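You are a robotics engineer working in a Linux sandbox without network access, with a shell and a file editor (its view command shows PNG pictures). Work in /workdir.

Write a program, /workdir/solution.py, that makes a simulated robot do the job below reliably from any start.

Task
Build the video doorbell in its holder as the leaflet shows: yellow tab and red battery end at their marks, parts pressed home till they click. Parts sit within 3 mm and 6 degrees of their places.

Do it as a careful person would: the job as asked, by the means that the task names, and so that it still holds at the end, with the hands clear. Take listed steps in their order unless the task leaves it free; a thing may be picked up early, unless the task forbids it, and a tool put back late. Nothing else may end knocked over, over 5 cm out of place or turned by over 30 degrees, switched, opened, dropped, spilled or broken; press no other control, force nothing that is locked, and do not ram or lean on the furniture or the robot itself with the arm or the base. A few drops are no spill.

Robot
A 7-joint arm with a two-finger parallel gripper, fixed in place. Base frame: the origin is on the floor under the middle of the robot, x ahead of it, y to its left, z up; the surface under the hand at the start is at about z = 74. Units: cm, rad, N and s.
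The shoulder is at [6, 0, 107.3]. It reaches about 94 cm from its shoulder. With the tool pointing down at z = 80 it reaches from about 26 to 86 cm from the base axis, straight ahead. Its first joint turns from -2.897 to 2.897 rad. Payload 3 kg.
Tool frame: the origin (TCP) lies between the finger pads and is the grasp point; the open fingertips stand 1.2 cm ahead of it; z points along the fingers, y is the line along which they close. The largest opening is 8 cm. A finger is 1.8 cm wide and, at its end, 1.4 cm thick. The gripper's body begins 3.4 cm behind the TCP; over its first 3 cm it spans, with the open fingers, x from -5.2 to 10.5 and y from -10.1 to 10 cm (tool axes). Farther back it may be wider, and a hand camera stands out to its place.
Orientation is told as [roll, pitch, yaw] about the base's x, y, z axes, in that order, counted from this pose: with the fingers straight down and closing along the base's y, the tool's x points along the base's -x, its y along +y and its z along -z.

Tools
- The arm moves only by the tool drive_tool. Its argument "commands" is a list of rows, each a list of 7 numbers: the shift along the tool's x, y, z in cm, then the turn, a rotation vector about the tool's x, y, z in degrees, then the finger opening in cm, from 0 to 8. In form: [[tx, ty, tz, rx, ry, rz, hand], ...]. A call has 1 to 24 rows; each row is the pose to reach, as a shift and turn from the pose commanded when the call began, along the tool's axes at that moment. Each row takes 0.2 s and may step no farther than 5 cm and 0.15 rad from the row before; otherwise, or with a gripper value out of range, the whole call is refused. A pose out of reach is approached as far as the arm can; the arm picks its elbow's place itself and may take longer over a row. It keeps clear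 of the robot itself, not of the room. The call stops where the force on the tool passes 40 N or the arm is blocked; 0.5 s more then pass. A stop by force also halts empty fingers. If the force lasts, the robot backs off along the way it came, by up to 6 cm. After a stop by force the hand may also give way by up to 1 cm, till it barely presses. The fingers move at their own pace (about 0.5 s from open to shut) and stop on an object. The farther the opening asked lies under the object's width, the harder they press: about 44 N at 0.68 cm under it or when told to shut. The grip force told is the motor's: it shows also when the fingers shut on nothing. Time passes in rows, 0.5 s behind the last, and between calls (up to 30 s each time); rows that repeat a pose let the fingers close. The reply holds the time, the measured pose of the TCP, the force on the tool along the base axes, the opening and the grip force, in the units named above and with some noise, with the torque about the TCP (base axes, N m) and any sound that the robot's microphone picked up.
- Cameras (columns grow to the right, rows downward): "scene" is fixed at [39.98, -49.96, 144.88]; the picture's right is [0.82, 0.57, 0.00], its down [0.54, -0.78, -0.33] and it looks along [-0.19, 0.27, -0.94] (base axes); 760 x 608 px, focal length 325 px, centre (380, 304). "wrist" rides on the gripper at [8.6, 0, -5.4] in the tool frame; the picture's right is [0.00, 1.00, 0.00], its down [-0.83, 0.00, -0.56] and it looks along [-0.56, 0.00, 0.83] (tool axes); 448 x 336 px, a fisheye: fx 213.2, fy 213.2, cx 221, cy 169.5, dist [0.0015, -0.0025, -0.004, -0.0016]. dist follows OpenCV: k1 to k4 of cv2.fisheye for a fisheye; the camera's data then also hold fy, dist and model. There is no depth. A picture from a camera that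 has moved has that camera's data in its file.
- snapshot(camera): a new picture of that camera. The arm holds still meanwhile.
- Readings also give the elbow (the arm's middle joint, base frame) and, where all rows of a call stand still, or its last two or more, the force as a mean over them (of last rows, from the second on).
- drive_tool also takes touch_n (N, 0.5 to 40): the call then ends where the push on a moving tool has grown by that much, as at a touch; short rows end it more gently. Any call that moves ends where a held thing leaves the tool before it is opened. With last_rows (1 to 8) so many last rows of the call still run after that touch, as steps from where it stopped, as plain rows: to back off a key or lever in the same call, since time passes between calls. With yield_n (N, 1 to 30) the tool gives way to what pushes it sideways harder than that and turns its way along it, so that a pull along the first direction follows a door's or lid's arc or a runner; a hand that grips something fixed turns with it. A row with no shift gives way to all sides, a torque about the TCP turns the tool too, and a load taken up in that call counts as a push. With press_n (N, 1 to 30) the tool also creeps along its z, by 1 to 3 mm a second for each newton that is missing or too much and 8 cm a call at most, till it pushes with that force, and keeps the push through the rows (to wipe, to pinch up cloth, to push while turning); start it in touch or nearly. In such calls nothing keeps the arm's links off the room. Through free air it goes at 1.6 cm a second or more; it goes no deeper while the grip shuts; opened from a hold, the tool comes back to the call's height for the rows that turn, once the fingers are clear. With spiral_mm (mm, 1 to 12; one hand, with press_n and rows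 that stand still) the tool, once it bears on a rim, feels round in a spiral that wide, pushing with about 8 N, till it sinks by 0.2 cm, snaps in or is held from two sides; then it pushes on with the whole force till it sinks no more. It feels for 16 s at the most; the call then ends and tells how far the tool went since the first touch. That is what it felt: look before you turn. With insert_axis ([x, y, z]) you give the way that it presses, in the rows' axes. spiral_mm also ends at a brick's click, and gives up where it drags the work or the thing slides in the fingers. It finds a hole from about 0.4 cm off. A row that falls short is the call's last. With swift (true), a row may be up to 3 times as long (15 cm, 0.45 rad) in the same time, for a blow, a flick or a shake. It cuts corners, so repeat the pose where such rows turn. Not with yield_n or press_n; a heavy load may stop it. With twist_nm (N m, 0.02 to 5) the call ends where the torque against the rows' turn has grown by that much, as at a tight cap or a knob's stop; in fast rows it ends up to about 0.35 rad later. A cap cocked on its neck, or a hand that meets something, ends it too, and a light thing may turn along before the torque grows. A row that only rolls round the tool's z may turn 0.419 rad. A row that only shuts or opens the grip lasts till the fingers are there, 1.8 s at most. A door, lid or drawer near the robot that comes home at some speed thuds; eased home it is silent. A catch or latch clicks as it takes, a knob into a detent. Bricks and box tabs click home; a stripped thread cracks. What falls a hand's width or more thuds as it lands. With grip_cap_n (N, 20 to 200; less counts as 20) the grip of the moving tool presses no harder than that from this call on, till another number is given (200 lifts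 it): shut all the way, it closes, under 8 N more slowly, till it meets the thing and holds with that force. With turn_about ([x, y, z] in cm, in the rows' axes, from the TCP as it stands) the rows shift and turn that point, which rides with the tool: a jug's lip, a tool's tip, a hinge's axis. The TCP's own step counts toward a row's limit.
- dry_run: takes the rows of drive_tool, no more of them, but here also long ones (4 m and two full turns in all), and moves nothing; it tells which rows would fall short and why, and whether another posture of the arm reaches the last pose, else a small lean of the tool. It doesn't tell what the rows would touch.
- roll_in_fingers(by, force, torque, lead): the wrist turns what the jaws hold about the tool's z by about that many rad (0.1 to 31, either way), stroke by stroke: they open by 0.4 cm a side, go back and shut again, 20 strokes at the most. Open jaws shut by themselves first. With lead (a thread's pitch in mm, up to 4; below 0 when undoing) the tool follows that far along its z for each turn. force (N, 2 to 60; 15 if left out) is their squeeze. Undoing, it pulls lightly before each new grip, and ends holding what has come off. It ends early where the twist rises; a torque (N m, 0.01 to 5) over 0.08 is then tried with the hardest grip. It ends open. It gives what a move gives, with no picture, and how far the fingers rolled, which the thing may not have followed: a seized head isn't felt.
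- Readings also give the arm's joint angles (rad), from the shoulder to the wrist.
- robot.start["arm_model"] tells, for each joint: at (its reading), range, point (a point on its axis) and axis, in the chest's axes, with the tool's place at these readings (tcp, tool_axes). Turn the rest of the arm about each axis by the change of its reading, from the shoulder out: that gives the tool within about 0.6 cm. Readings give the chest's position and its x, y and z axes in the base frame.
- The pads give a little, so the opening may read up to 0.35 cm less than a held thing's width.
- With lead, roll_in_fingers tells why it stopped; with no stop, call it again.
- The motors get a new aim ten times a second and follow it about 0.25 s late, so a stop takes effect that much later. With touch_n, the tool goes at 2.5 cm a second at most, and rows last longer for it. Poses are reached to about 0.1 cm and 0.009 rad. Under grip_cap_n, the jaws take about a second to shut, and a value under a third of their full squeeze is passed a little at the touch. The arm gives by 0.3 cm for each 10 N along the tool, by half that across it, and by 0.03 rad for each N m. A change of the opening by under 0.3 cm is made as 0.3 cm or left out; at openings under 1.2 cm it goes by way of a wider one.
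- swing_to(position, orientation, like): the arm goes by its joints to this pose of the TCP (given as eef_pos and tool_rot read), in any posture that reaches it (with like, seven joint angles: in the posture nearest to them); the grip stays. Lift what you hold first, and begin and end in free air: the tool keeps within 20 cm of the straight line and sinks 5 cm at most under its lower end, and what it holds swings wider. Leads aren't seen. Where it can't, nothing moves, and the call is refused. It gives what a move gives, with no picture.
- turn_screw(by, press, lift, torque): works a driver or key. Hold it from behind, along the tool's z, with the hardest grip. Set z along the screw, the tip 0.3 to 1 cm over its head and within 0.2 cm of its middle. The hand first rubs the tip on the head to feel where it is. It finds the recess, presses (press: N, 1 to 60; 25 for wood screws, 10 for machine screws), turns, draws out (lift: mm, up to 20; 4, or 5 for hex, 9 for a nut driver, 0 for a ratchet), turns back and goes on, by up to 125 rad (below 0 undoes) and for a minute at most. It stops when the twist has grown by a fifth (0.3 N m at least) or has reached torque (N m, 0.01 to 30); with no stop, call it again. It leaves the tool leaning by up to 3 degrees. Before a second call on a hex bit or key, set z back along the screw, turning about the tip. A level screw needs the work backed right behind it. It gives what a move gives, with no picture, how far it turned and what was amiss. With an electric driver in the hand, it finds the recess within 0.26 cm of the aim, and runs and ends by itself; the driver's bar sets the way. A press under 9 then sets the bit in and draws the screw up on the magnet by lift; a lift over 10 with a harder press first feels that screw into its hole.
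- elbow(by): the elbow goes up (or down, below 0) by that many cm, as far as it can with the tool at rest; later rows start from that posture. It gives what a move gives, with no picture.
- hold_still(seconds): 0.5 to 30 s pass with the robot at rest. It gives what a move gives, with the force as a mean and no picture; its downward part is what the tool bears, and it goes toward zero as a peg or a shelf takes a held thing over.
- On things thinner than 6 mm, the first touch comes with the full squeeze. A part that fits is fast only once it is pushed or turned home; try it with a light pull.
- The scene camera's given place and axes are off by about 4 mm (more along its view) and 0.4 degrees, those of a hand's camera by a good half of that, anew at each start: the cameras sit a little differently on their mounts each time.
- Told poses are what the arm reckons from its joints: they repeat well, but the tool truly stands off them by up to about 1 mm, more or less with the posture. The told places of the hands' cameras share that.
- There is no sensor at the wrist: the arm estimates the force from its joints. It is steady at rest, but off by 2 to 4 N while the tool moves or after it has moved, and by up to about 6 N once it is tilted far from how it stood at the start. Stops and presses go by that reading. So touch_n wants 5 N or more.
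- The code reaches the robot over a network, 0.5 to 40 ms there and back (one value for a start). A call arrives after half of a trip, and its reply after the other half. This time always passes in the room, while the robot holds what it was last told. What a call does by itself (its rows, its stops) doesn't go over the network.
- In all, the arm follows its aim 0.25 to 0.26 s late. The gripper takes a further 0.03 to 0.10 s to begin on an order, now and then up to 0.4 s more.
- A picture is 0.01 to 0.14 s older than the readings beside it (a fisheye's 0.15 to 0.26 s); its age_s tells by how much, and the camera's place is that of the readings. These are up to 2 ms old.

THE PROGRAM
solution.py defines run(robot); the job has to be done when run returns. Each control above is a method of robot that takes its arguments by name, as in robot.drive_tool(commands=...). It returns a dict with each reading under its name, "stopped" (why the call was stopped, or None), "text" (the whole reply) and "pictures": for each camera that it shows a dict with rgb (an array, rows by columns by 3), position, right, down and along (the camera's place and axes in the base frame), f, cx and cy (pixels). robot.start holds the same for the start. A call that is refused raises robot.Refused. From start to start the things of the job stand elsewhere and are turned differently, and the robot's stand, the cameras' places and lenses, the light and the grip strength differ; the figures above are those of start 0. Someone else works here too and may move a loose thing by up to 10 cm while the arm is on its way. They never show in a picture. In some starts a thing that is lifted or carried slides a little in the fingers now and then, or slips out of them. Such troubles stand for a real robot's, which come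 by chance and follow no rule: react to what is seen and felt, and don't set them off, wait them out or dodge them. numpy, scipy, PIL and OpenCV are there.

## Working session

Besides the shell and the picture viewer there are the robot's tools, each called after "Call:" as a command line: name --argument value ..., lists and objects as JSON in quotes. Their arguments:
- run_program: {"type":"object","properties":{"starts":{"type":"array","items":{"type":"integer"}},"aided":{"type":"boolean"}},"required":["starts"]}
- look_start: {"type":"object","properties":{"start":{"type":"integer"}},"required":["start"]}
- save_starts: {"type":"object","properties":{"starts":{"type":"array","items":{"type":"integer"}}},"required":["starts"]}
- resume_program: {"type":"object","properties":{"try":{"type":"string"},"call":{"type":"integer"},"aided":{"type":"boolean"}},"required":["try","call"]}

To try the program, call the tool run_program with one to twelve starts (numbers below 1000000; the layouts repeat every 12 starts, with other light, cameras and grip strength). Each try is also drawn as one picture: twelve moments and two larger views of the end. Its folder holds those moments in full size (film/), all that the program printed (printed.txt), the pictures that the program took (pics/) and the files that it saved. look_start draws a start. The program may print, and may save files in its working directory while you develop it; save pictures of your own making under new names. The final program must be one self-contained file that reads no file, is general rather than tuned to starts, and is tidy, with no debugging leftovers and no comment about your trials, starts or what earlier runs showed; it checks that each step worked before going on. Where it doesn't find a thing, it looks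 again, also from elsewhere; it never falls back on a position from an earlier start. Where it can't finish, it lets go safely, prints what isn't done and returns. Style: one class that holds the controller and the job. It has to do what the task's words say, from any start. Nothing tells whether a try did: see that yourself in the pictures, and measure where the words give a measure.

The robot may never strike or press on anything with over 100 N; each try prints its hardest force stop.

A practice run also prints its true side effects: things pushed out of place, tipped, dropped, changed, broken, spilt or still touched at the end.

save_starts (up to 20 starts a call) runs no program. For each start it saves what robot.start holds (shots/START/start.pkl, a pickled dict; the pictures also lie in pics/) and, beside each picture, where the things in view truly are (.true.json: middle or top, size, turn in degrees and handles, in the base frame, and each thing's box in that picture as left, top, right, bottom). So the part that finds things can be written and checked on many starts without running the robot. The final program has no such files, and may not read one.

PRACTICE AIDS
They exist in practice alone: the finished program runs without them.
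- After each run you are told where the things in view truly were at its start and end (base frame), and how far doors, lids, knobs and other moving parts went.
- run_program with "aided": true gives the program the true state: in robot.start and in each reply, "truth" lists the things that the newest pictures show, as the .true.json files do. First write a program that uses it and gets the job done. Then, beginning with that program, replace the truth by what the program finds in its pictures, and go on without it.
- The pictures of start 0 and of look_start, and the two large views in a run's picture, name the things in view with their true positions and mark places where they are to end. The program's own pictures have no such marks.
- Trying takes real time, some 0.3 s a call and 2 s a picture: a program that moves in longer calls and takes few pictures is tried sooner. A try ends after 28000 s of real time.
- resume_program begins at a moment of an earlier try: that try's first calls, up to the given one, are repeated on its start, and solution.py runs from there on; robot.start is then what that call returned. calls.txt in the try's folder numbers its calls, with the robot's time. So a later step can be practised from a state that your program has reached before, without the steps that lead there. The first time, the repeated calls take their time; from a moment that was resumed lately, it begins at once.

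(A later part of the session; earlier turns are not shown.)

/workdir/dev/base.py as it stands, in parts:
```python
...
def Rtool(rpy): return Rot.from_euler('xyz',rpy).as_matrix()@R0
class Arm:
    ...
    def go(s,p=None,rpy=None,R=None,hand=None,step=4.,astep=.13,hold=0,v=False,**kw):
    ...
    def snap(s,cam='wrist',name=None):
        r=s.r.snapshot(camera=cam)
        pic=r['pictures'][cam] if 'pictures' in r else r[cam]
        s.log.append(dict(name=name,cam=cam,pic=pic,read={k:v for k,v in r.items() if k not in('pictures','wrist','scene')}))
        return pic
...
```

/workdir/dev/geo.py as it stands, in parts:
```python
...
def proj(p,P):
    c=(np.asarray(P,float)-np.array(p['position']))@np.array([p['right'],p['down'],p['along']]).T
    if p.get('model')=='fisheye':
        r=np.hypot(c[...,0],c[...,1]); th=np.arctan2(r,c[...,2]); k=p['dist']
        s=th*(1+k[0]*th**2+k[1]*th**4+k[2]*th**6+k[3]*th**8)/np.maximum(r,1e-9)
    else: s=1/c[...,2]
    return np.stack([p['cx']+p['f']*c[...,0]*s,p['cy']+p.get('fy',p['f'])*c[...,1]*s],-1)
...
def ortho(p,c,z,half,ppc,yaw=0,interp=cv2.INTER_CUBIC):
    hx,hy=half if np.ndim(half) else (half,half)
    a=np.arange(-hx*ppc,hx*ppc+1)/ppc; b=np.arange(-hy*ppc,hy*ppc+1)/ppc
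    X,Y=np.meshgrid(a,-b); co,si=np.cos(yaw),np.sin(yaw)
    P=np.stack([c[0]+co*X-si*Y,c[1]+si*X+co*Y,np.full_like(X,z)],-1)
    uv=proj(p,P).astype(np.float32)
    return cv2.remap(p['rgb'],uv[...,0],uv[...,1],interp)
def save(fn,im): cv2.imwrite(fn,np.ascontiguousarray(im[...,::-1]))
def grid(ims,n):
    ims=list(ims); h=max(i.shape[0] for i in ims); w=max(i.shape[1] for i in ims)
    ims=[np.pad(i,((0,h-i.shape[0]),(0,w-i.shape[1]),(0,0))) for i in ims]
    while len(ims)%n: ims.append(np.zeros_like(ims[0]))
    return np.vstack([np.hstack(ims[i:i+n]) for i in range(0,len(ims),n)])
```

```bash
cd /workdir/dev; head -c 2500 ../runs/005_start1/printed.txt | cut -c1-700; cat >> geo.py <<'EOF'
def crop(p,c,half,n=300,g=.6):
    o=np.array(p['position']); d=np.array(c)-o; d/=np.linalg.norm(d)
    r=np.array(p['right'])-d*(d@p['right']); r/=np.linalg.norm(r); dn=np.cross(d,r)
    hx,hy=half if np.ndim(half) else (half,half)
    a,b=np.meshgrid(np.linspace(-hx,hx,n),np.linspace(-hy,hy,int(n*hy/hx)))
    uv=proj(p,np.array(c)+a[...,None]*r+b[...,None]*dn).astype('f4')
    im=cv2.remap(p['rgb'],uv[...,0],uv[...,1],cv2.INTER_CUBIC)
    return (255*(im/255.)**g).astype('u1')[::-1,::-1]
EOF
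python3 -c "
from geo import *
L=pickle.load(open('../runs/005_start1/log.pkl','rb'))
T={t['name']:t for t in json.load(open('../shots/1/pics/000_scene.true.json'))['things']}
ims=[];big=[]
for l in L:
    nm=l['name'][:-2]; t=T[nm]
    if t['size'][0]<5: ims.append(crop(l['pic'],t['centre'],2.6,225))
    else: big.append(crop(l['pic'],t['centre'],9.5,450))
save('../v/b.png',np.vstack([grid(ims[:4]+ims[8:],8),grid(big,4)]))
"
```

```text
would fall short: row 1 (row 1: joint 2, 4 at its end (1 is at the shoulder); short by 7.6 cm and 0.0 rad; another posture of the arm reaches the last pose)
{'stopped': None, 'text': 'would fall short: row 1 (row 1: the arm is stretched; short by 6.0 cm and 0.0 rad; no clear posture reaches the last pose from here)', 'would fall short': 'row 1 (row 1: the arm is stretched; short by 6.0 cm and 0.0 rad; no clear posture reaches the last pose from here)', 'truth': [{'name': 'doorbell board', 'centre': [61.0, 21.8, 75.5], 'size': [12.2, 3.8, 1.4], 'yaw': 67.0, 'tilt': 0, 'foot_top_z': [74.8, 76.2]}, {'name': 'speaker', 'centre': [59.7, 31.2, 75.6], 'size': [1.1, 2.3, 1.6], 'yaw': -26.0, 'tilt': 0, 'foot_top_z': [74.8, 76.4]}, {'name': 'light ring', 'centre': [75.7, -21.5, 75.2], 'size': [2.9, 2.9, 2.4], 'yaw': -11.0, 'tilt': 0, 'foot_top_z': [74.0, 
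doorbell shell 0 [-0.02 -0.01  0.02] [0.0017 0.003  0.001 ] [-0.155, 0.815, 0.155, 1.52, -0.122, 1.37, 0.042] [-0.2, 2.1, -0.4]
doorbell shell 1 [-0.03  0.06 -0.01] [-0.002  0.002  0.   ] [-0.211, 0.428, 0.166, 2.213, -0.143, 0.511, 0.065] [-0.4, 1.0, 0.2]
doorbell shell 2 [-0.    0.05 -0.03] [-0.0029  0.0008 -0.005 ] [-0.482, 0.464, 0.426, 2.208, -0.375, 0.539, -1.065] [-1.2, 1.9, 0.9]
doorbell shell 3 [ 0.01 -0.01  0.05] [-0.0047  0.0018 -0.    ] [0.04, 0.419, -0.077, 2.22, 0.056, 0.506, 1.223] [-1.2, 0.6, -0.3]
lens bezel 0 [-0.08 -0.05 -0
```

View /workdir/v/b.png

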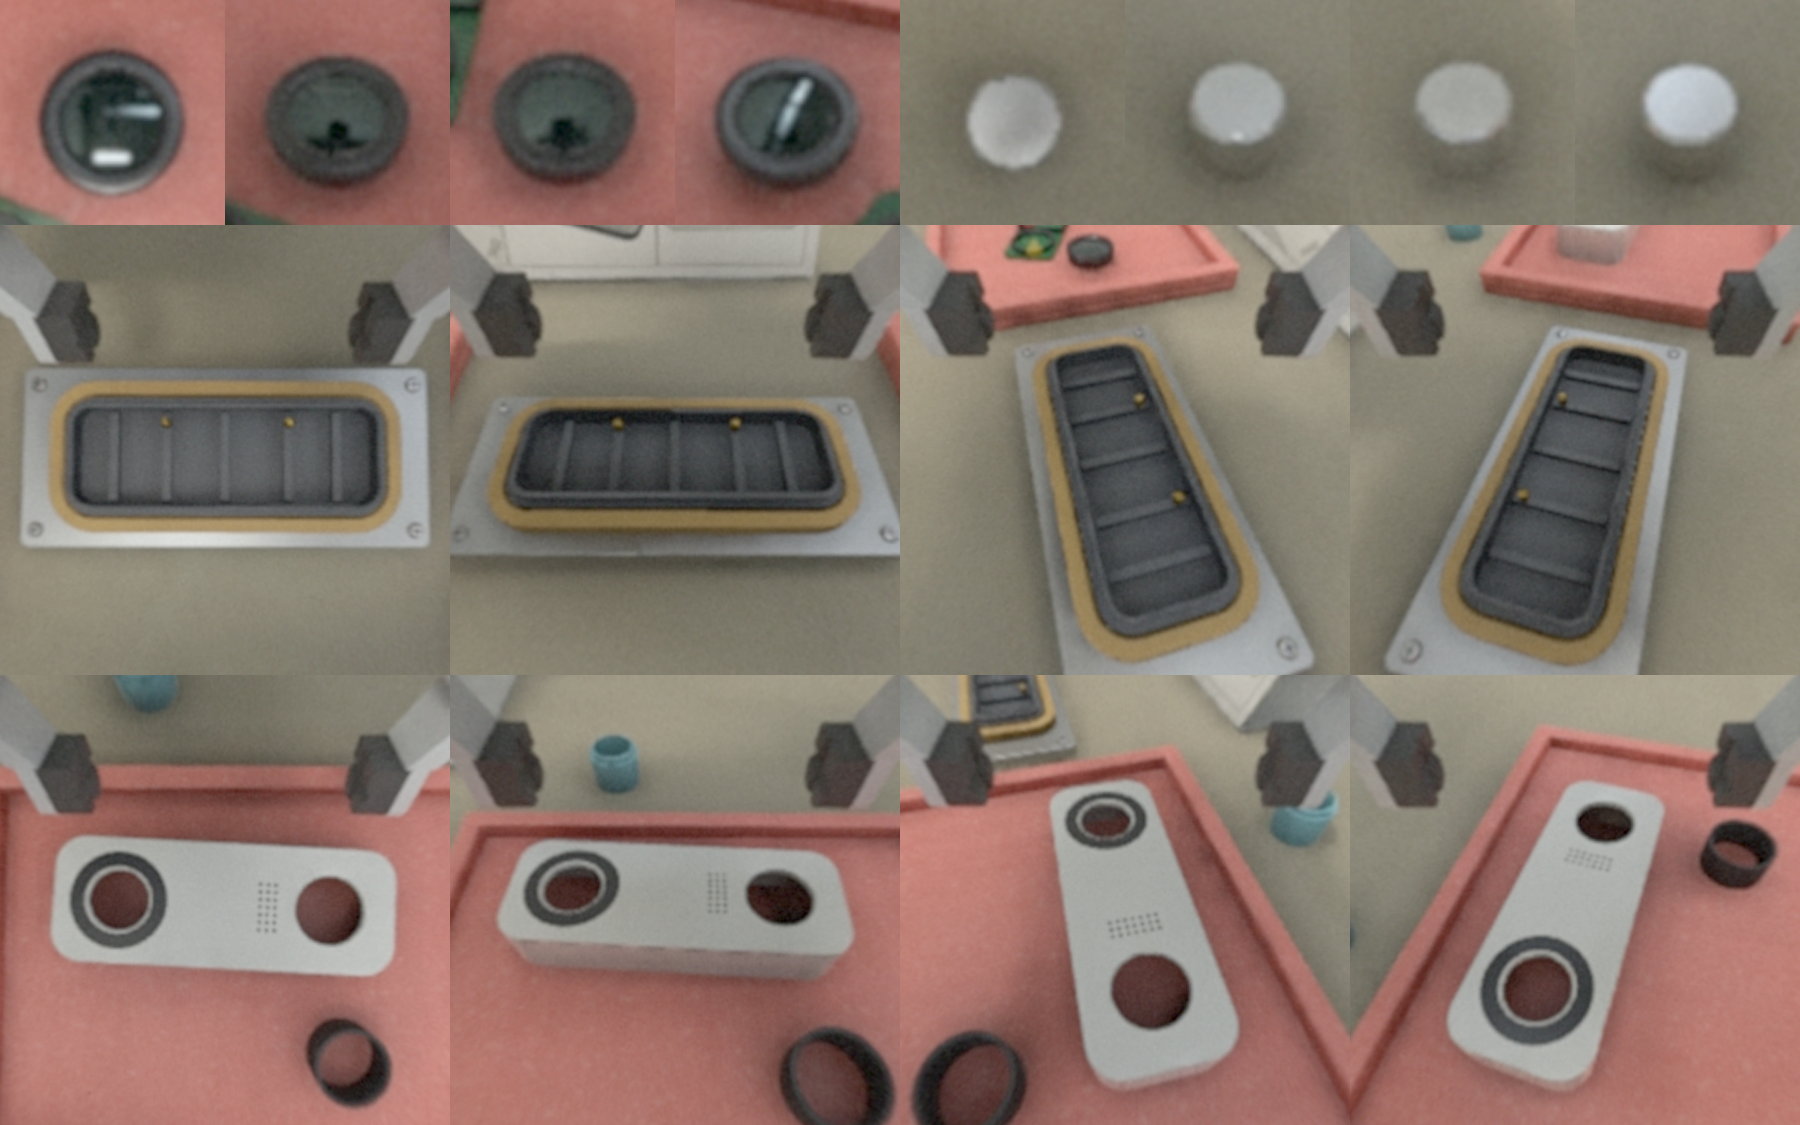

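```bash
cd /workdir/dev; cat >> geo.py <<'EOF'
def gam(im,g=.6): return (255*(im/255.)**g).astype('u1')
def ticks(im,half,ppc,st=1):
    im=im.copy(); hx,hy=half
    for x in np.arange(-int(hx),int(hx)+.1,st):
        u=int(round((x+hx)*ppc)); cv2.line(im,(u,0),(u,8 if x else 20),(255,255,0),1); cv2.line(im,(u,im.shape[0]-8),(u,im.shape[0]),(255,255,0),1)
    for y in np.arange(-int(hy),int(hy)+.1,st):
        v=int(round((hy-y)*ppc)); cv2.line(im,(0,v),(8 if y else 20,v),(255,255,0),1)
    return im
EOF
python3 -c "
from geo import *
L={l['name']:l['pic'] for f in ('004','005') for l in pickle.load(open(f'../runs/{f}_start1/log.pkl','rb'))}
ims=[]
for nm,c,z,yaw,h in (('doorbell shell_0',(60.8,-2),75.8,-90,(9,4)),('doorbell board_0',(61,21.8),75.0,67,(9,2.5)),('doorbell cover_0',(64.4,-25.3),77.2,-93,(9,3))):
    ims.append(ticks(gam(ortho(L[nm],c,z,h,80,np.radians(yaw))),h,80))
save('../v/b.png',np.vstack(ims))
"
```

```text
(no output)
```

View /workdir/v/b.png

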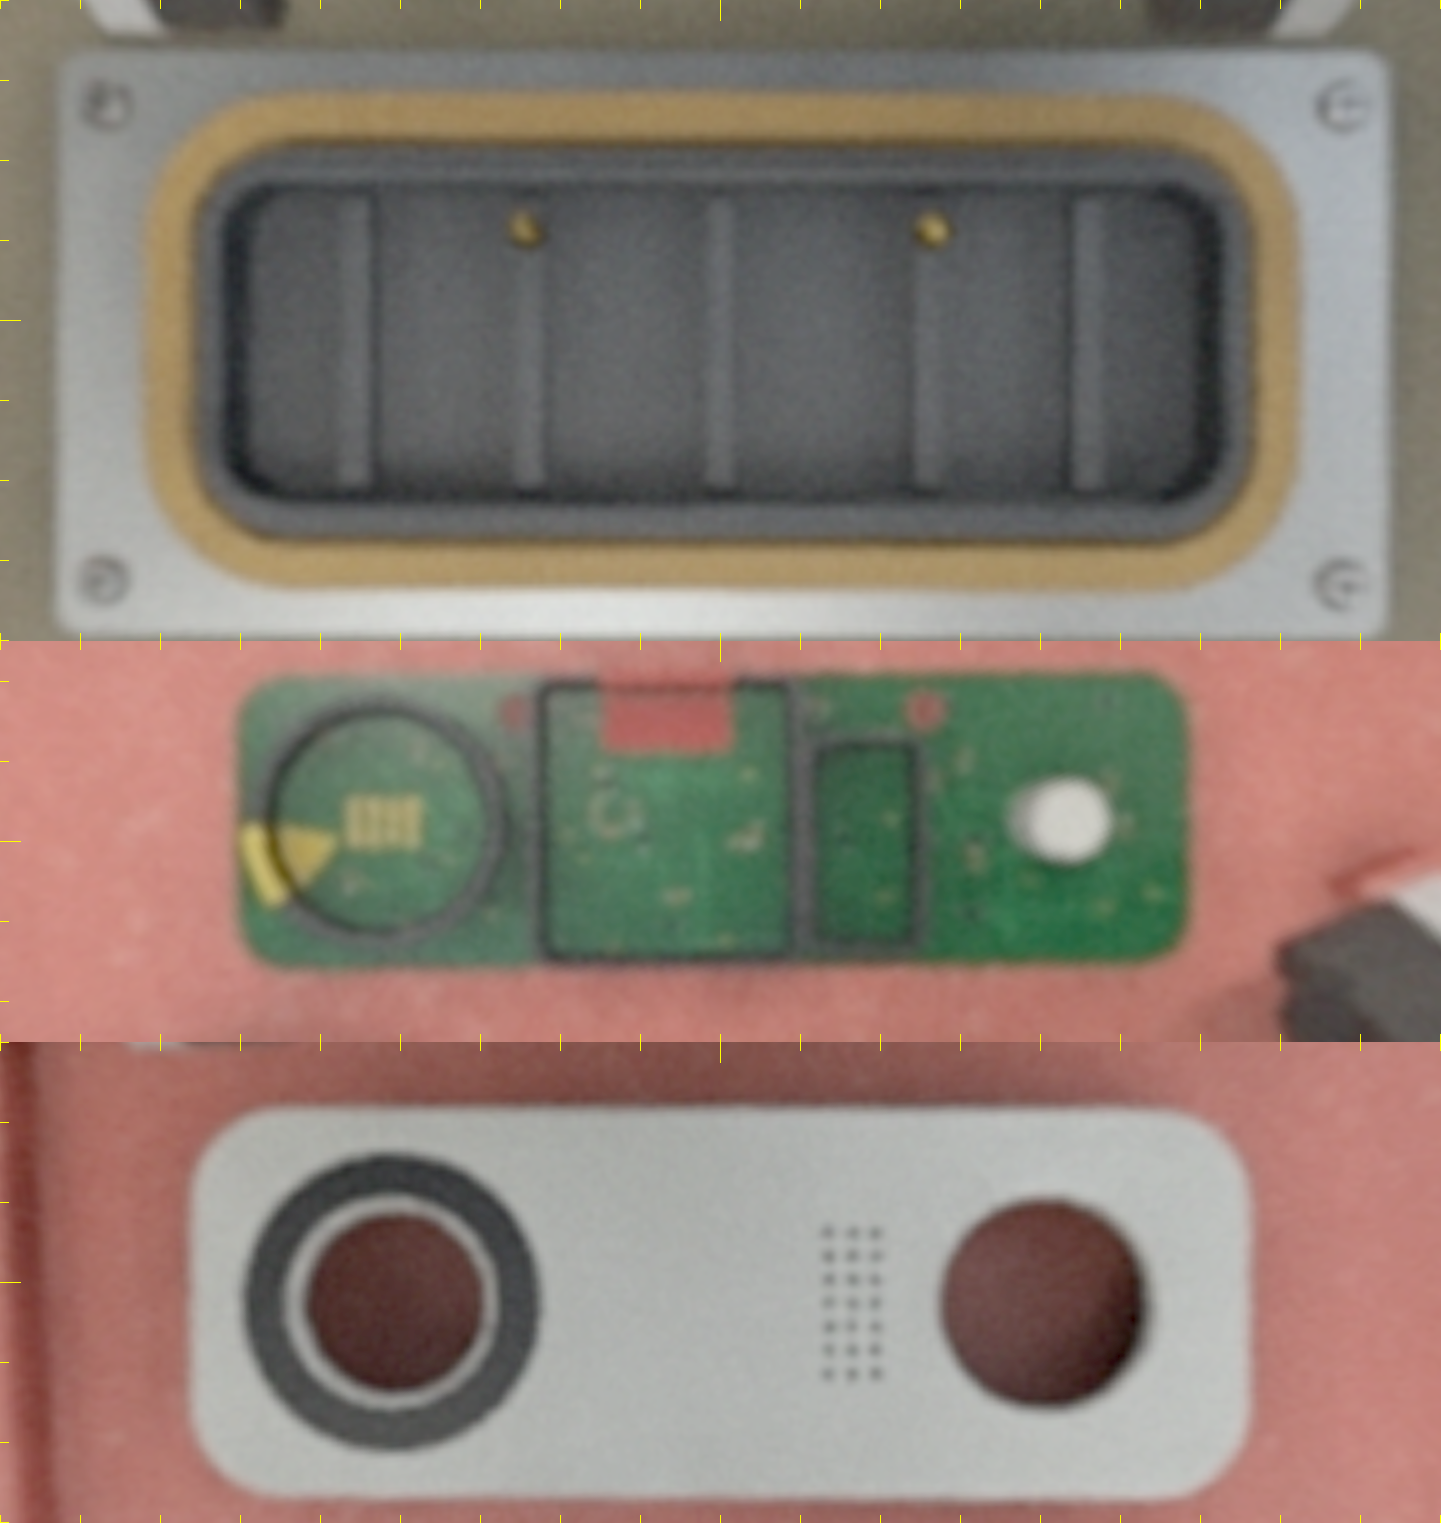

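```bash
cd /workdir/dev; cat > meas.py <<'EOF'
from geo import *
from scipy.optimize import least_squares
from scipy.spatial.transform import Rotation as Rot
def rrect(cx,cy,hx,hy,r,z,n):
    """fixed topology: n=(nx,ny,nc) points per long side, short side, corner"""
    nx,ny,nc=n; P=[];O=[]
    for k,(sx,sy) in enumerate(((1,1),(-1,1),(-1,-1),(1,-1))):
        a=(k+(np.arange(nc)+.5)/nc)*np.pi/2 if nc else np.zeros(0)
        o=np.c_[np.cos(a),np.sin(a)]; P.append(o*r+[sx*(hx-r),sy*(hy-r)]);O.append(o)
    for s in (1,-1):
        t=((np.arange(nx)+.5)/max(nx,1)*2-1)*(hx-r); P.append(np.c_[t,0*t+s*hy]);O.append(np.c_[0*t,0*t+s])
        t=((np.arange(ny)+.5)/max(ny,1)*2-1)*(hy-r); P.append(np.c_[0*t+s*hx,t]);O.append(np.c_[0*t+s,0*t])
    P=np.vstack(P)+[cx,cy];O=np.vstack(O)
    return np.c_[P,np.full(len(P),z)],np.c_[O,np.zeros(len(O))]
def circ(cx,cy,r,z,n=12): return rrect(cx,cy,r,r,r,z,(0,0,n))
def corr(p,he):
    A=np.array([p['right'],p['down'],p['along']]).T
    q=dict(p); q['position']=np.array(p['position'])+A@he[:3]
    B=A@Rot.from_rotvec(he[3:]).as_matrix(); q['right'],q['down'],q['along']=B.T
    return q
def world(pose,P,O):
    R=Rot.from_euler('xyz',[pose[4],pose[5],pose[3]]).as_matrix()
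    return P@R.T+pose[:3],O@R.T,R
def search(p,uv,n,r,pol=None):
    if 'img' not in p: p['img']=cv2.GaussianBlur(np.sqrt(p['rgb'].astype('f4')/255),(0,0),.6)
    s=np.arange(-r-1,r+1.01,.5); t=np.c_[-n[:,1],n[:,0]]
    pr=0
    for o in (-1,0,1):
        q=(uv[:,None]+s[None,:,None]*n[:,None]+o*t[:,None]).astype('f4')
        pr=pr+cv2.remap(p['img'],q[...,0],q[...,1],cv2.INTER_CUBIC)/3
    g=pr[:,2:]-pr[:,:-2]; s=s[1:-1]
    m=np.linalg.norm(g,axis=2)
    if pol is not None:
        pol=np.array(pol,float); m=np.maximum(g@(pol/np.linalg.norm(pol)),0)
    pk=(m[:,1:-1]>=m[:,2:])&(m[:,1:-1]>=m[:,:-2])
    sc=m[:,1:-1]*pk*np.exp(-.5*(s[1:-1]/r)**2); k=sc.argmax(1)+1; i=np.arange(len(k))
    a,b,c=m[i,k-1],m[i,k],m[i,k+1]
    d=s[k]+.5*np.clip(.5*(a-c)/np.minimum(a-2*b+c,-1e-9),-.5,.5)
    return d,np.where(sc.max(1)>0,b,0)
def fit(objs,he,free_he=True,radii=(6,4,3,2,1.5,1.5),prior=.3):
    """objs: dict(model(dims)->[(P,O,vis,pol)], dims{}, free[], pose, pfree[], views)"""
    he=np.array(he,float)
    def pack(): return np.r_[he if free_he else [],np.concatenate([np.r_[np.array(o['pose'])[o['pfree']],[o['dims'][k] for k in o['free']]] for o in objs])]
    def unpack(x):
        i=0
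        if free_he: he[:]=x[:6]; i=6
        for o in objs:
            o['pose']=np.array(o['pose'],float); n=len(o['pfree']); o['pose'][o['pfree']]=x[i:i+n]; i+=n
            for k in o['free']: o['dims'][k]=x[i]; i+=1
    x0=pack()
    for r in radii:
        obs=[]
        for o in objs:
            M=o['model'](o['dims']); ob=[]
            for p in o['views']:
                q=corr(p,he); oo=[]
                for P,O,vis,pol in M:
                    W,Ow,R=world(o['pose'],P,O); uv=proj(q,W)
                    t=proj(q,W+.01*np.cross(R[:,2],Ow))-uv; t/=np.linalg.norm(t,axis=1)[:,None]; n=np.c_[t[:,1],-t[:,0]]
                    n*=np.sign(((proj(q,W+.01*Ow)-uv)*n).sum(1))[:,None]
                    d,m=search(p,uv,n,r,pol)
                    v=q['position']-W; v/=np.linalg.norm(v,axis=1)[:,None]; f=(v*Ow).sum(1)
                    ok=(m>.012)&(np.hypot(uv[:,0]-221,uv[:,1]-169)<215)&(uv[:,1]>4)&(uv[:,1]<(300 if o.get('all') else 215))
                    if vis==1: ok&=f>.1
                    if vis==-1: ok&=f<-.1
                    oo.append((uv+n*d[:,None],n,ok*np.sqrt(np.minimum(m/.06,1))))
                ob.append([np.concatenate(z) for z in zip(*oo)])
            obs.append(ob)
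        def res(x):
            unpack(x); out=[]
            for o,ob in zip(objs,obs):
                M=o['model'](o['dims']); W=world(o['pose'],np.vstack([m[0] for m in M]),np.zeros((1,3)))[0]; o['res']=[]
                for p,(e,n,w) in zip(o['views'],ob):
                    rr=((proj(corr(p,he),W)-e)*n).sum(1); out.append(rr*w); o['res'].append(rr[w>0])
            return np.concatenate(out+[(x-x0)*prior])
        sol=least_squares(res,pack(),loss='cauchy',f_scale=max(.3,r/5),max_nfev=8); res(sol.x)
    return he
def draw(o,he,half,n=450):
    ims=[]
    for p in o['views']:
        q=corr(p,he); c=np.array(o['pose'][:3])+[0,0,o.get('up',.8)]; im=crop(q,c,half,n).copy()
        oo=q['position']; d=c-oo; D=np.linalg.norm(d); d/=D; r=q['right']-d*(d@q['right']); r/=np.linalg.norm(r); dn=np.cross(d,r)
        for P,O,vis,pol in o['model'](o['dims']):
            W,Ow,R=world(o['pose'],P,O); v=W-oo; f=-(v*Ow).sum(1)
            if vis: v=v[f*vis>0]
            v=v*D/(v@d)[:,None]
            for a,b in zip(v@r,v@dn): cv2.circle(im,(int((half-a)/2/half*(n-1)*16),int((half-b)/2/half*(n-1)*16)),12,(255,0,255),-1,cv2.LINE_AA,4)
        ims.append(im)
    return ims
def report(o):
    print(np.round(o['pose'][:3],3),np.round(np.degrees(o['pose'][3:]),2),{k:round(float(v),3) for k,v in o['dims'].items()},'mad',[round(float(np.median(np.abs(r))),2) for r in o['res'] if len(r)])
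EOF
cat > m1.py <<'EOF'
from meas import *
L={l['name']:l['pic'] for f in ('004','005') for l in pickle.load(open(f'../runs/{f}_start1/log.pkl','rb'))}
V=lambda n:[L[f'{n}_{k}'] for k in range(4)]
def holder(d):
    return [(*rrect(0,0,d['px'],d['py'],.3,d['pz'],(40,16,0)),0,None),
            (*rrect(0,0,d['bx'],d['by'],d['br'],d['bz'],(30,8,8)),-1,(-1,0,2)),
            (*rrect(0,0,d['bx'],d['by'],d['br'],d['pz'],(30,8,8)),1,(-1,0,2)),
            (*rrect(0,0,d['sx'],d['sy'],d['sr'],d['sz'],(30,8,6)),-1,(2,1,0)),
            (*rrect(0,0,d['ix'],d['iy'],d['ir'],d['bz'],(30,8,6)),1,(2,1,0))]
def cover(d):
    return [(*rrect(0,0,d['x'],d['y'],d['r'],2.4,(30,8,6)),-1,None),(*circ(d['a'],0,d['r1'],2.4),0,(1,1,1)),(*circ(d['a'],0,d['r2'],2.4),0,(-1,-1,-1)),(*circ(d['a'],0,d['r3'],2.4),1,(1,1,1)),(*circ(d['b'],0,d['r4'],2.4),1,(1,1,1))]
H=dict(model=holder,dims=dict(px=9.1,py=4.0,pz=.8,bx=7.4,by=3.15,br=1.85,bz=1.5,sx=6.8,sy=2.5,sr=1.25,sz=1.7,ix=6.85,iy=2.55,ir=1.25),pose=[60.8,-2,74,-np.pi/2,0,0],pfree=[0,1,3],views=V('doorbell shell'))
H['free']=list(H['dims'])
C=dict(model=cover,dims=dict(x=6.8,y=2.5,r=1.2,a=-4.2,b=4.2,r1=1.9,r2=1.37,r3=1.15,r4=1.35),pose=[64.4,-25.3,74.8,np.radians(-93),0,0],pfree=[0,1,2,3],views=V('doorbell cover'),up=2)
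C['free']=list(C['dims'])
he=fit([C],np.zeros(6),radii=(8,6,4,3,2,2)); print(he); report(C)
fit([H],he,False)
he=fit([H,C],he); print(he); report(H); report(C)
save('../v/b.png',grid(draw(H,he,9.5)+draw(C,he,8),4))
EOF
python3 m1.py
```

```text
[-0.11151722  0.18220425  0.36619849 -0.00250038  0.01010712 -0.00667036]
[ 64.366 -25.247  74.689] [-92.73   0.     0.  ] {'x': 6.504, 'y': 2.4, 'r': 1.179, 'a': -4.013, 'b': 4.05, 'r1': 1.821, 'r2': 1.327, 'r3': 1.118, 'r4': 1.28} mad [0.11, 0.16, 0.15, 0.13]
[-0.11161061  0.17858252  0.37122954 -0.0030093   0.00999186 -0.0095347 ]
[60.775 -1.957 74.   ] [-89.51   0.     0.  ] {'px': 8.765, 'py': 3.888, 'pz': 0.697, 'bx': 7.225, 'by': 3.099, 'br': 1.878, 'bz': 1.426, 'sx': 6.732, 'sy': 2.585, 'sr': 1.457, 'sz': 1.372, 'ix': 6.62, 'iy': 2.444, 'ir': 1.174} mad [0.16, 0.22, 0.18, 0.13]
[ 64.368 -25.251  74.691] [-92.57   0.     0.  ] {'x': 6.499, 'y': 2.398, 'r': 1.178, 'a': -4.013, 'b': 4.05, 'r1': 1.82, 'r2': 1.326, 'r3': 1.118, 'r4': 1.275} mad [0.1, 0.16, 0.14, 0.13]
```

View /workdir/v/b.png

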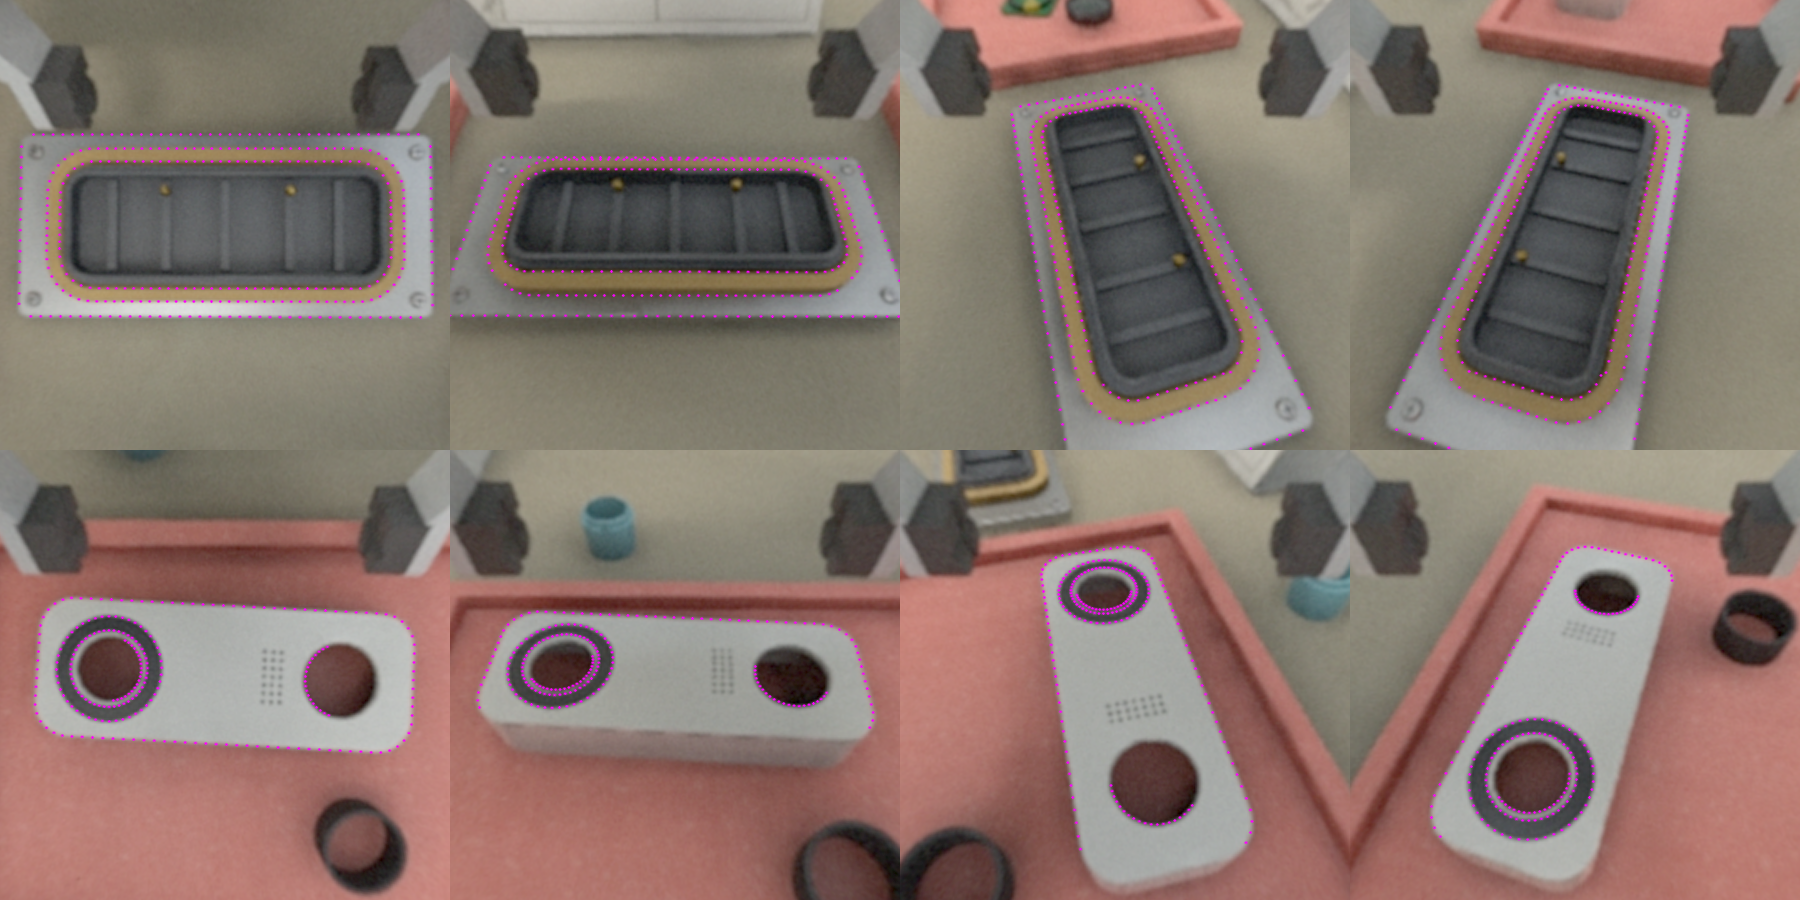

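```bash
cd /workdir; cat > dev/e1.py <<'EOF'
def run(robot):
    a=Arm(robot)
    T={t['name']:t for t in robot.start['truth']}
    a.go([55,0,95],[0,0,0])
    for nm in ['doorbell shell','lens bezel','doorbell board','speaker','battery','doorbell module','bell button','lens seal','doorbell cover','light ring']:
        t=T[nm]
        c=np.array(t['centre']); top=t['foot_top_z'][1]
        a.go([c[0],c[1],92],[0,0,0])
        az=np.arctan2(c[1],c[0]-6)
        big=t['size'][0]>5
        for k,(yaw,back,h) in enumerate(((0,0,16),(-2.2 ,5,6),(-1.3,0,2.2),(-.6,4,2.2),(0,0,2.2),(.6,7,3),(1.3,0,2.2),(2.2,4,2.2),(3.0,3,8))):
            R=Rtool([0,0,yaw+az]); p=np.r_[c[:2],top+h]+R[:,0]*back
            if nm=='light ring' and k in(1,7,8): continue
            a.go(p,R=R,hold=2); a.snap(name=f'{nm}_{k+4}')
        a.go([c[0],c[1],92],[0,0,az+1])
        a.go([c[0],c[1],92],[0,0,0])
    a.save()
EOF
cat dev/base.py dev/e1.py > solution.py
```

```text
(no output)
```

Call:
run_program --starts '[1]' --aided true

```text
start 1: the program ran to its end; ended at 276 s after 205 calls; force stops 0; side effects: none; picture: runs/006_start1/film.png
truly, at the start (base frame, cm): doorbell board middle [61.0, 21.8, 75.5], turned 67.0 degrees; speaker middle [59.7, 31.2, 75.6], turned -26.0 degrees; light ring middle [75.7, -21.5, 75.2], turned -11.0 degrees; lens seal middle [57.7, -30.6, 75.6], turned 38.0 degrees; doorbell module middle [48.3, -0.7, 75.0], turned 48.0 degrees; battery middle [42.2, 27.6, 74.8], turned -134.0 degrees; bell button middle [39.5, -6.3, 74.9], turned 95.0 degrees; doorbell cover middle [64.4, -25.3, 76.0], turned -93.0 degrees; lens bezel middle [63.0, 14.9, 75.3], turned -104.0 degrees; kit tray middle [60.8, -26.5, 74.8], turned -90.0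 degrees; doorbell shell middle [60.8, -2.0, 75.4], turned -90.0 degrees
truly, at the end (base frame, cm): doorbell board middle [61.0, 21.8, 75.5], turned 67.0 degrees; light ring middle [75.7, -21.5, 75.2], turned -11.0 degrees; lens seal middle [57.7, -30.6, 75.6], turned 38.0 degrees; doorbell module middle [48.3, -0.7, 75.0], turned 48.0 degrees; battery middle [42.2, 27.6, 74.8], turned -134.0 degrees; bell button middle [39.5, -6.3, 74.9], turned 95.0 degrees; doorbell cover middle [64.4, -25.3, 76.0], turned -93.0 degrees; lens bezel middle [63.0, 14.9, 75.3], turned -104.0 degrees; kit tray middle [60.8, -26.5, 74.8], turned -90.0 degrees; doorbell shell middle [60.8, -2.0, 75.4], turned -90.0 degrees; leaflet middle [85.7, 9.5, 87.3], turned -88.0 degrees
```

```bash
cd /workdir/dev; grep -A3 OFF ../runs/006_start1/printed.txt | head -20; grep -i -m3 short ../runs/006_start1/printed.txt; cat > m1.py <<'EOF'
from meas import *
L={l['name']:l['pic'] for f in ('004','005','006') for l in pickle.load(open(f'../runs/{f}_start1/log.pkl','rb'))}
V=lambda n:[L[f'{n}_{k}'] for k in range(13) if f'{n}_{k}' in L]
def holder(d):
    return [(*rrect(0,0,d['px'],d['py'],.3,d['pz'],(40,16,0)),-1,None),
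            (*rrect(0,0,d['bx'],d['by'],d['br'],d['bz'],(30,8,8)),-1,(-1,0,2)),
            (*rrect(0,0,d['bx'],d['by'],d['br'],d['pz'],(30,8,8)),1,(-1,0,2)),
            (*rrect(0,0,d['sx'],d['sy'],d['sr'],d['sz'],(30,8,6)),-1,(2,1,0)),
            (*rrect(0,0,d['ix'],d['iy'],d['ir'],d['bz'],(30,8,6)),1,(2,1,0))]
def cover(d):
    return [(*rrect(0,0,d['x'],d['y'],d['r'],2.4,(30,8,6)),-1,None),(*circ(d['a'],0,d['r1'],2.4),0,(1,1,1)),(*circ(d['a'],0,d['r2'],2.4),0,(-1,-1,-1)),(*circ(d['a'],0,d['r3'],2.4),1,(1,1,1)),(*circ(d['b'],0,d['r4'],2.4),1,(1,1,1))]
if __name__=='__main__':
    H=dict(model=holder,dims=dict(px=9.1,py=4.0,pz=.8,bx=7.4,by=3.15,br=1.85,bz=1.5,sx=6.8,sy=2.5,sr=1.25,sz=1.7,ix=6.85,iy=2.55,ir=1.25),pose=[60.8,-2,74,-np.pi/2,0,0],pfree=[0,1,3],views=V('doorbell shell'))
    H['free']=list(H['dims'])
    C=dict(model=cover,dims=dict(x=6.8,y=2.5,r=1.2,a=-4.2,b=4.2,r1=1.9,r2=1.37,r3=1.15,r4=1.35),pose=[64.4,-25.3,74.8,np.radians(-93),0,0],pfree=[0,1,2,3],views=V('doorbell cover'),up=2)
    C['free']=list(C['dims'])
    he=fit([C],[-.11,.18,0,0,0,0],radii=(8,6,4,3,2,2)); print(he); report(C)
    fit([H],he,False)
    he=fit([H,C],he); print(he); report(H); report(C)
    pickle.dump(he,open('he1.pkl','wb'))
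    save('../v/b.png',grid(draw(H,he,9.5)[5:],4))
EOF
python3 m1.py
```

```text
[-0.10761497  0.20796425 -0.21769203 -0.00226431  0.00912567 -0.00747433]
[ 64.376 -25.26   74.752] [-92.7   0.    0. ] {'x': 6.773, 'y': 2.489, 'r': 1.237, 'a': -4.179, 'b': 4.202, 'r1': 1.89, 'r2': 1.379, 'r3': 1.162, 'r4': 1.342} mad [0.15, 0.17, 0.13, 0.24, 0.33, 0.23, 0.26, 0.47, 0.2, 0.3, 0.26, 0.28]
[-0.07978652  0.18237822 -0.19676107 -0.00436916  0.00732655 -0.00399823]
[60.778 -1.964 74.   ] [-89.9   0.    0. ] {'px': 9.112, 'py': 4.033, 'pz': 0.693, 'bx': 7.481, 'by': 3.19, 'br': 1.915, 'bz': 1.499, 'sx': 6.956, 'sy': 2.669, 'sr': 1.441, 'sz': 1.436, 'ix': 6.914, 'iy': 2.577, 'ir': 1.33} mad [0.15, 0.28, 0.19, 0.12, 0.16, 0.33, 0.23, 0.29, 0.29, 0.28, 0.29, 0.31, 0.21]
[ 64.377 -25.259  74.752] [-92.9   0.    0. ] {'x': 6.763, 'y': 2.485, 'r': 1.234, 'a': -4.177, 'b': 4.204, 'r1': 1.889, 'r2': 1.377, 'r3': 1.161, 'r4': 1.338} mad [0.13, 0.17, 0.15, 0.24, 0.39, 0.18, 0.27, 0.49, 0.16, 0.48, 0.54, 0.29]
```

View /workdir/v/b.png

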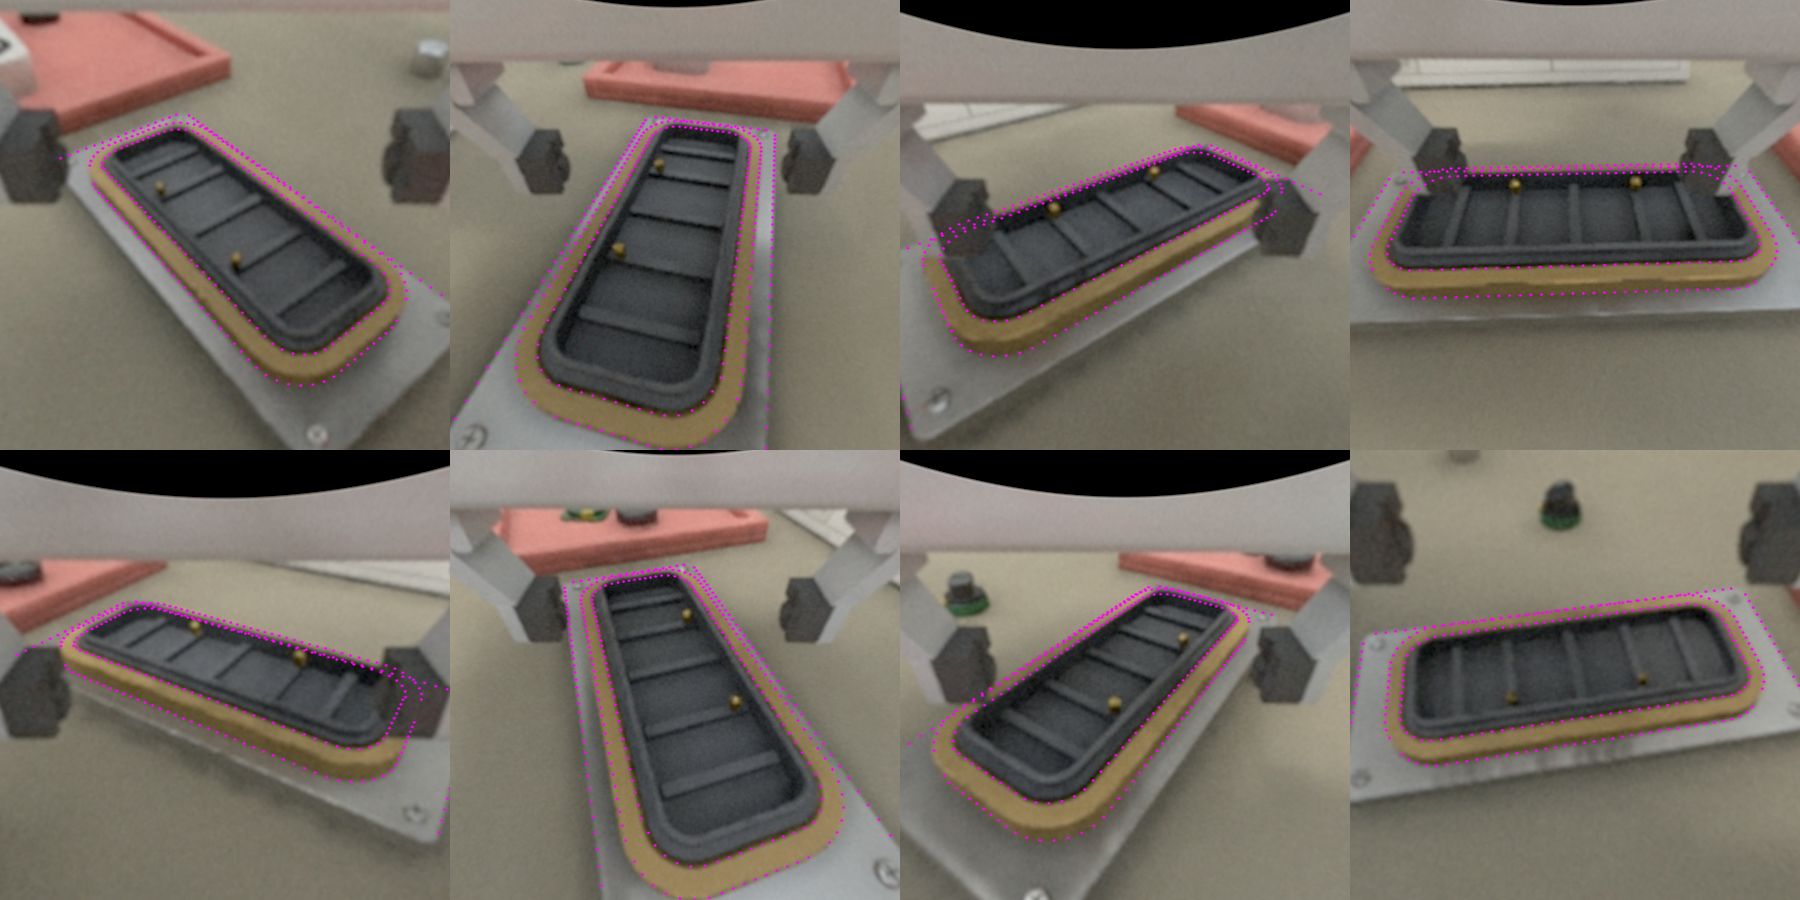

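```bash
cd /workdir/dev; python3 -c "
from m1 import *
he=pickle.load(open('he1.pkl','rb'))
T={t['name']:t for t in json.load(open('../shots/1/pics/000_scene.true.json'))['things']}
b=[crop(corr(L[f'doorbell board_{k}'],he),T['doorbell board']['centre'],(8,3.6),900) for k in (7,8,12,11)]
m=[crop(corr(L[f'{n}_{k}'],he),T[n]['centre'],2.1,225) for n,ks in (('doorbell module',range(5,13)),('light ring',(6,8)),('lens bezel',(6,7)),('bell button',(6,8)),('speaker',(6,8))) for k in ks]
save('../v/b.png',np.vstack([grid(b,2),grid(m,8)]))
"
```

```text
(no output)
```

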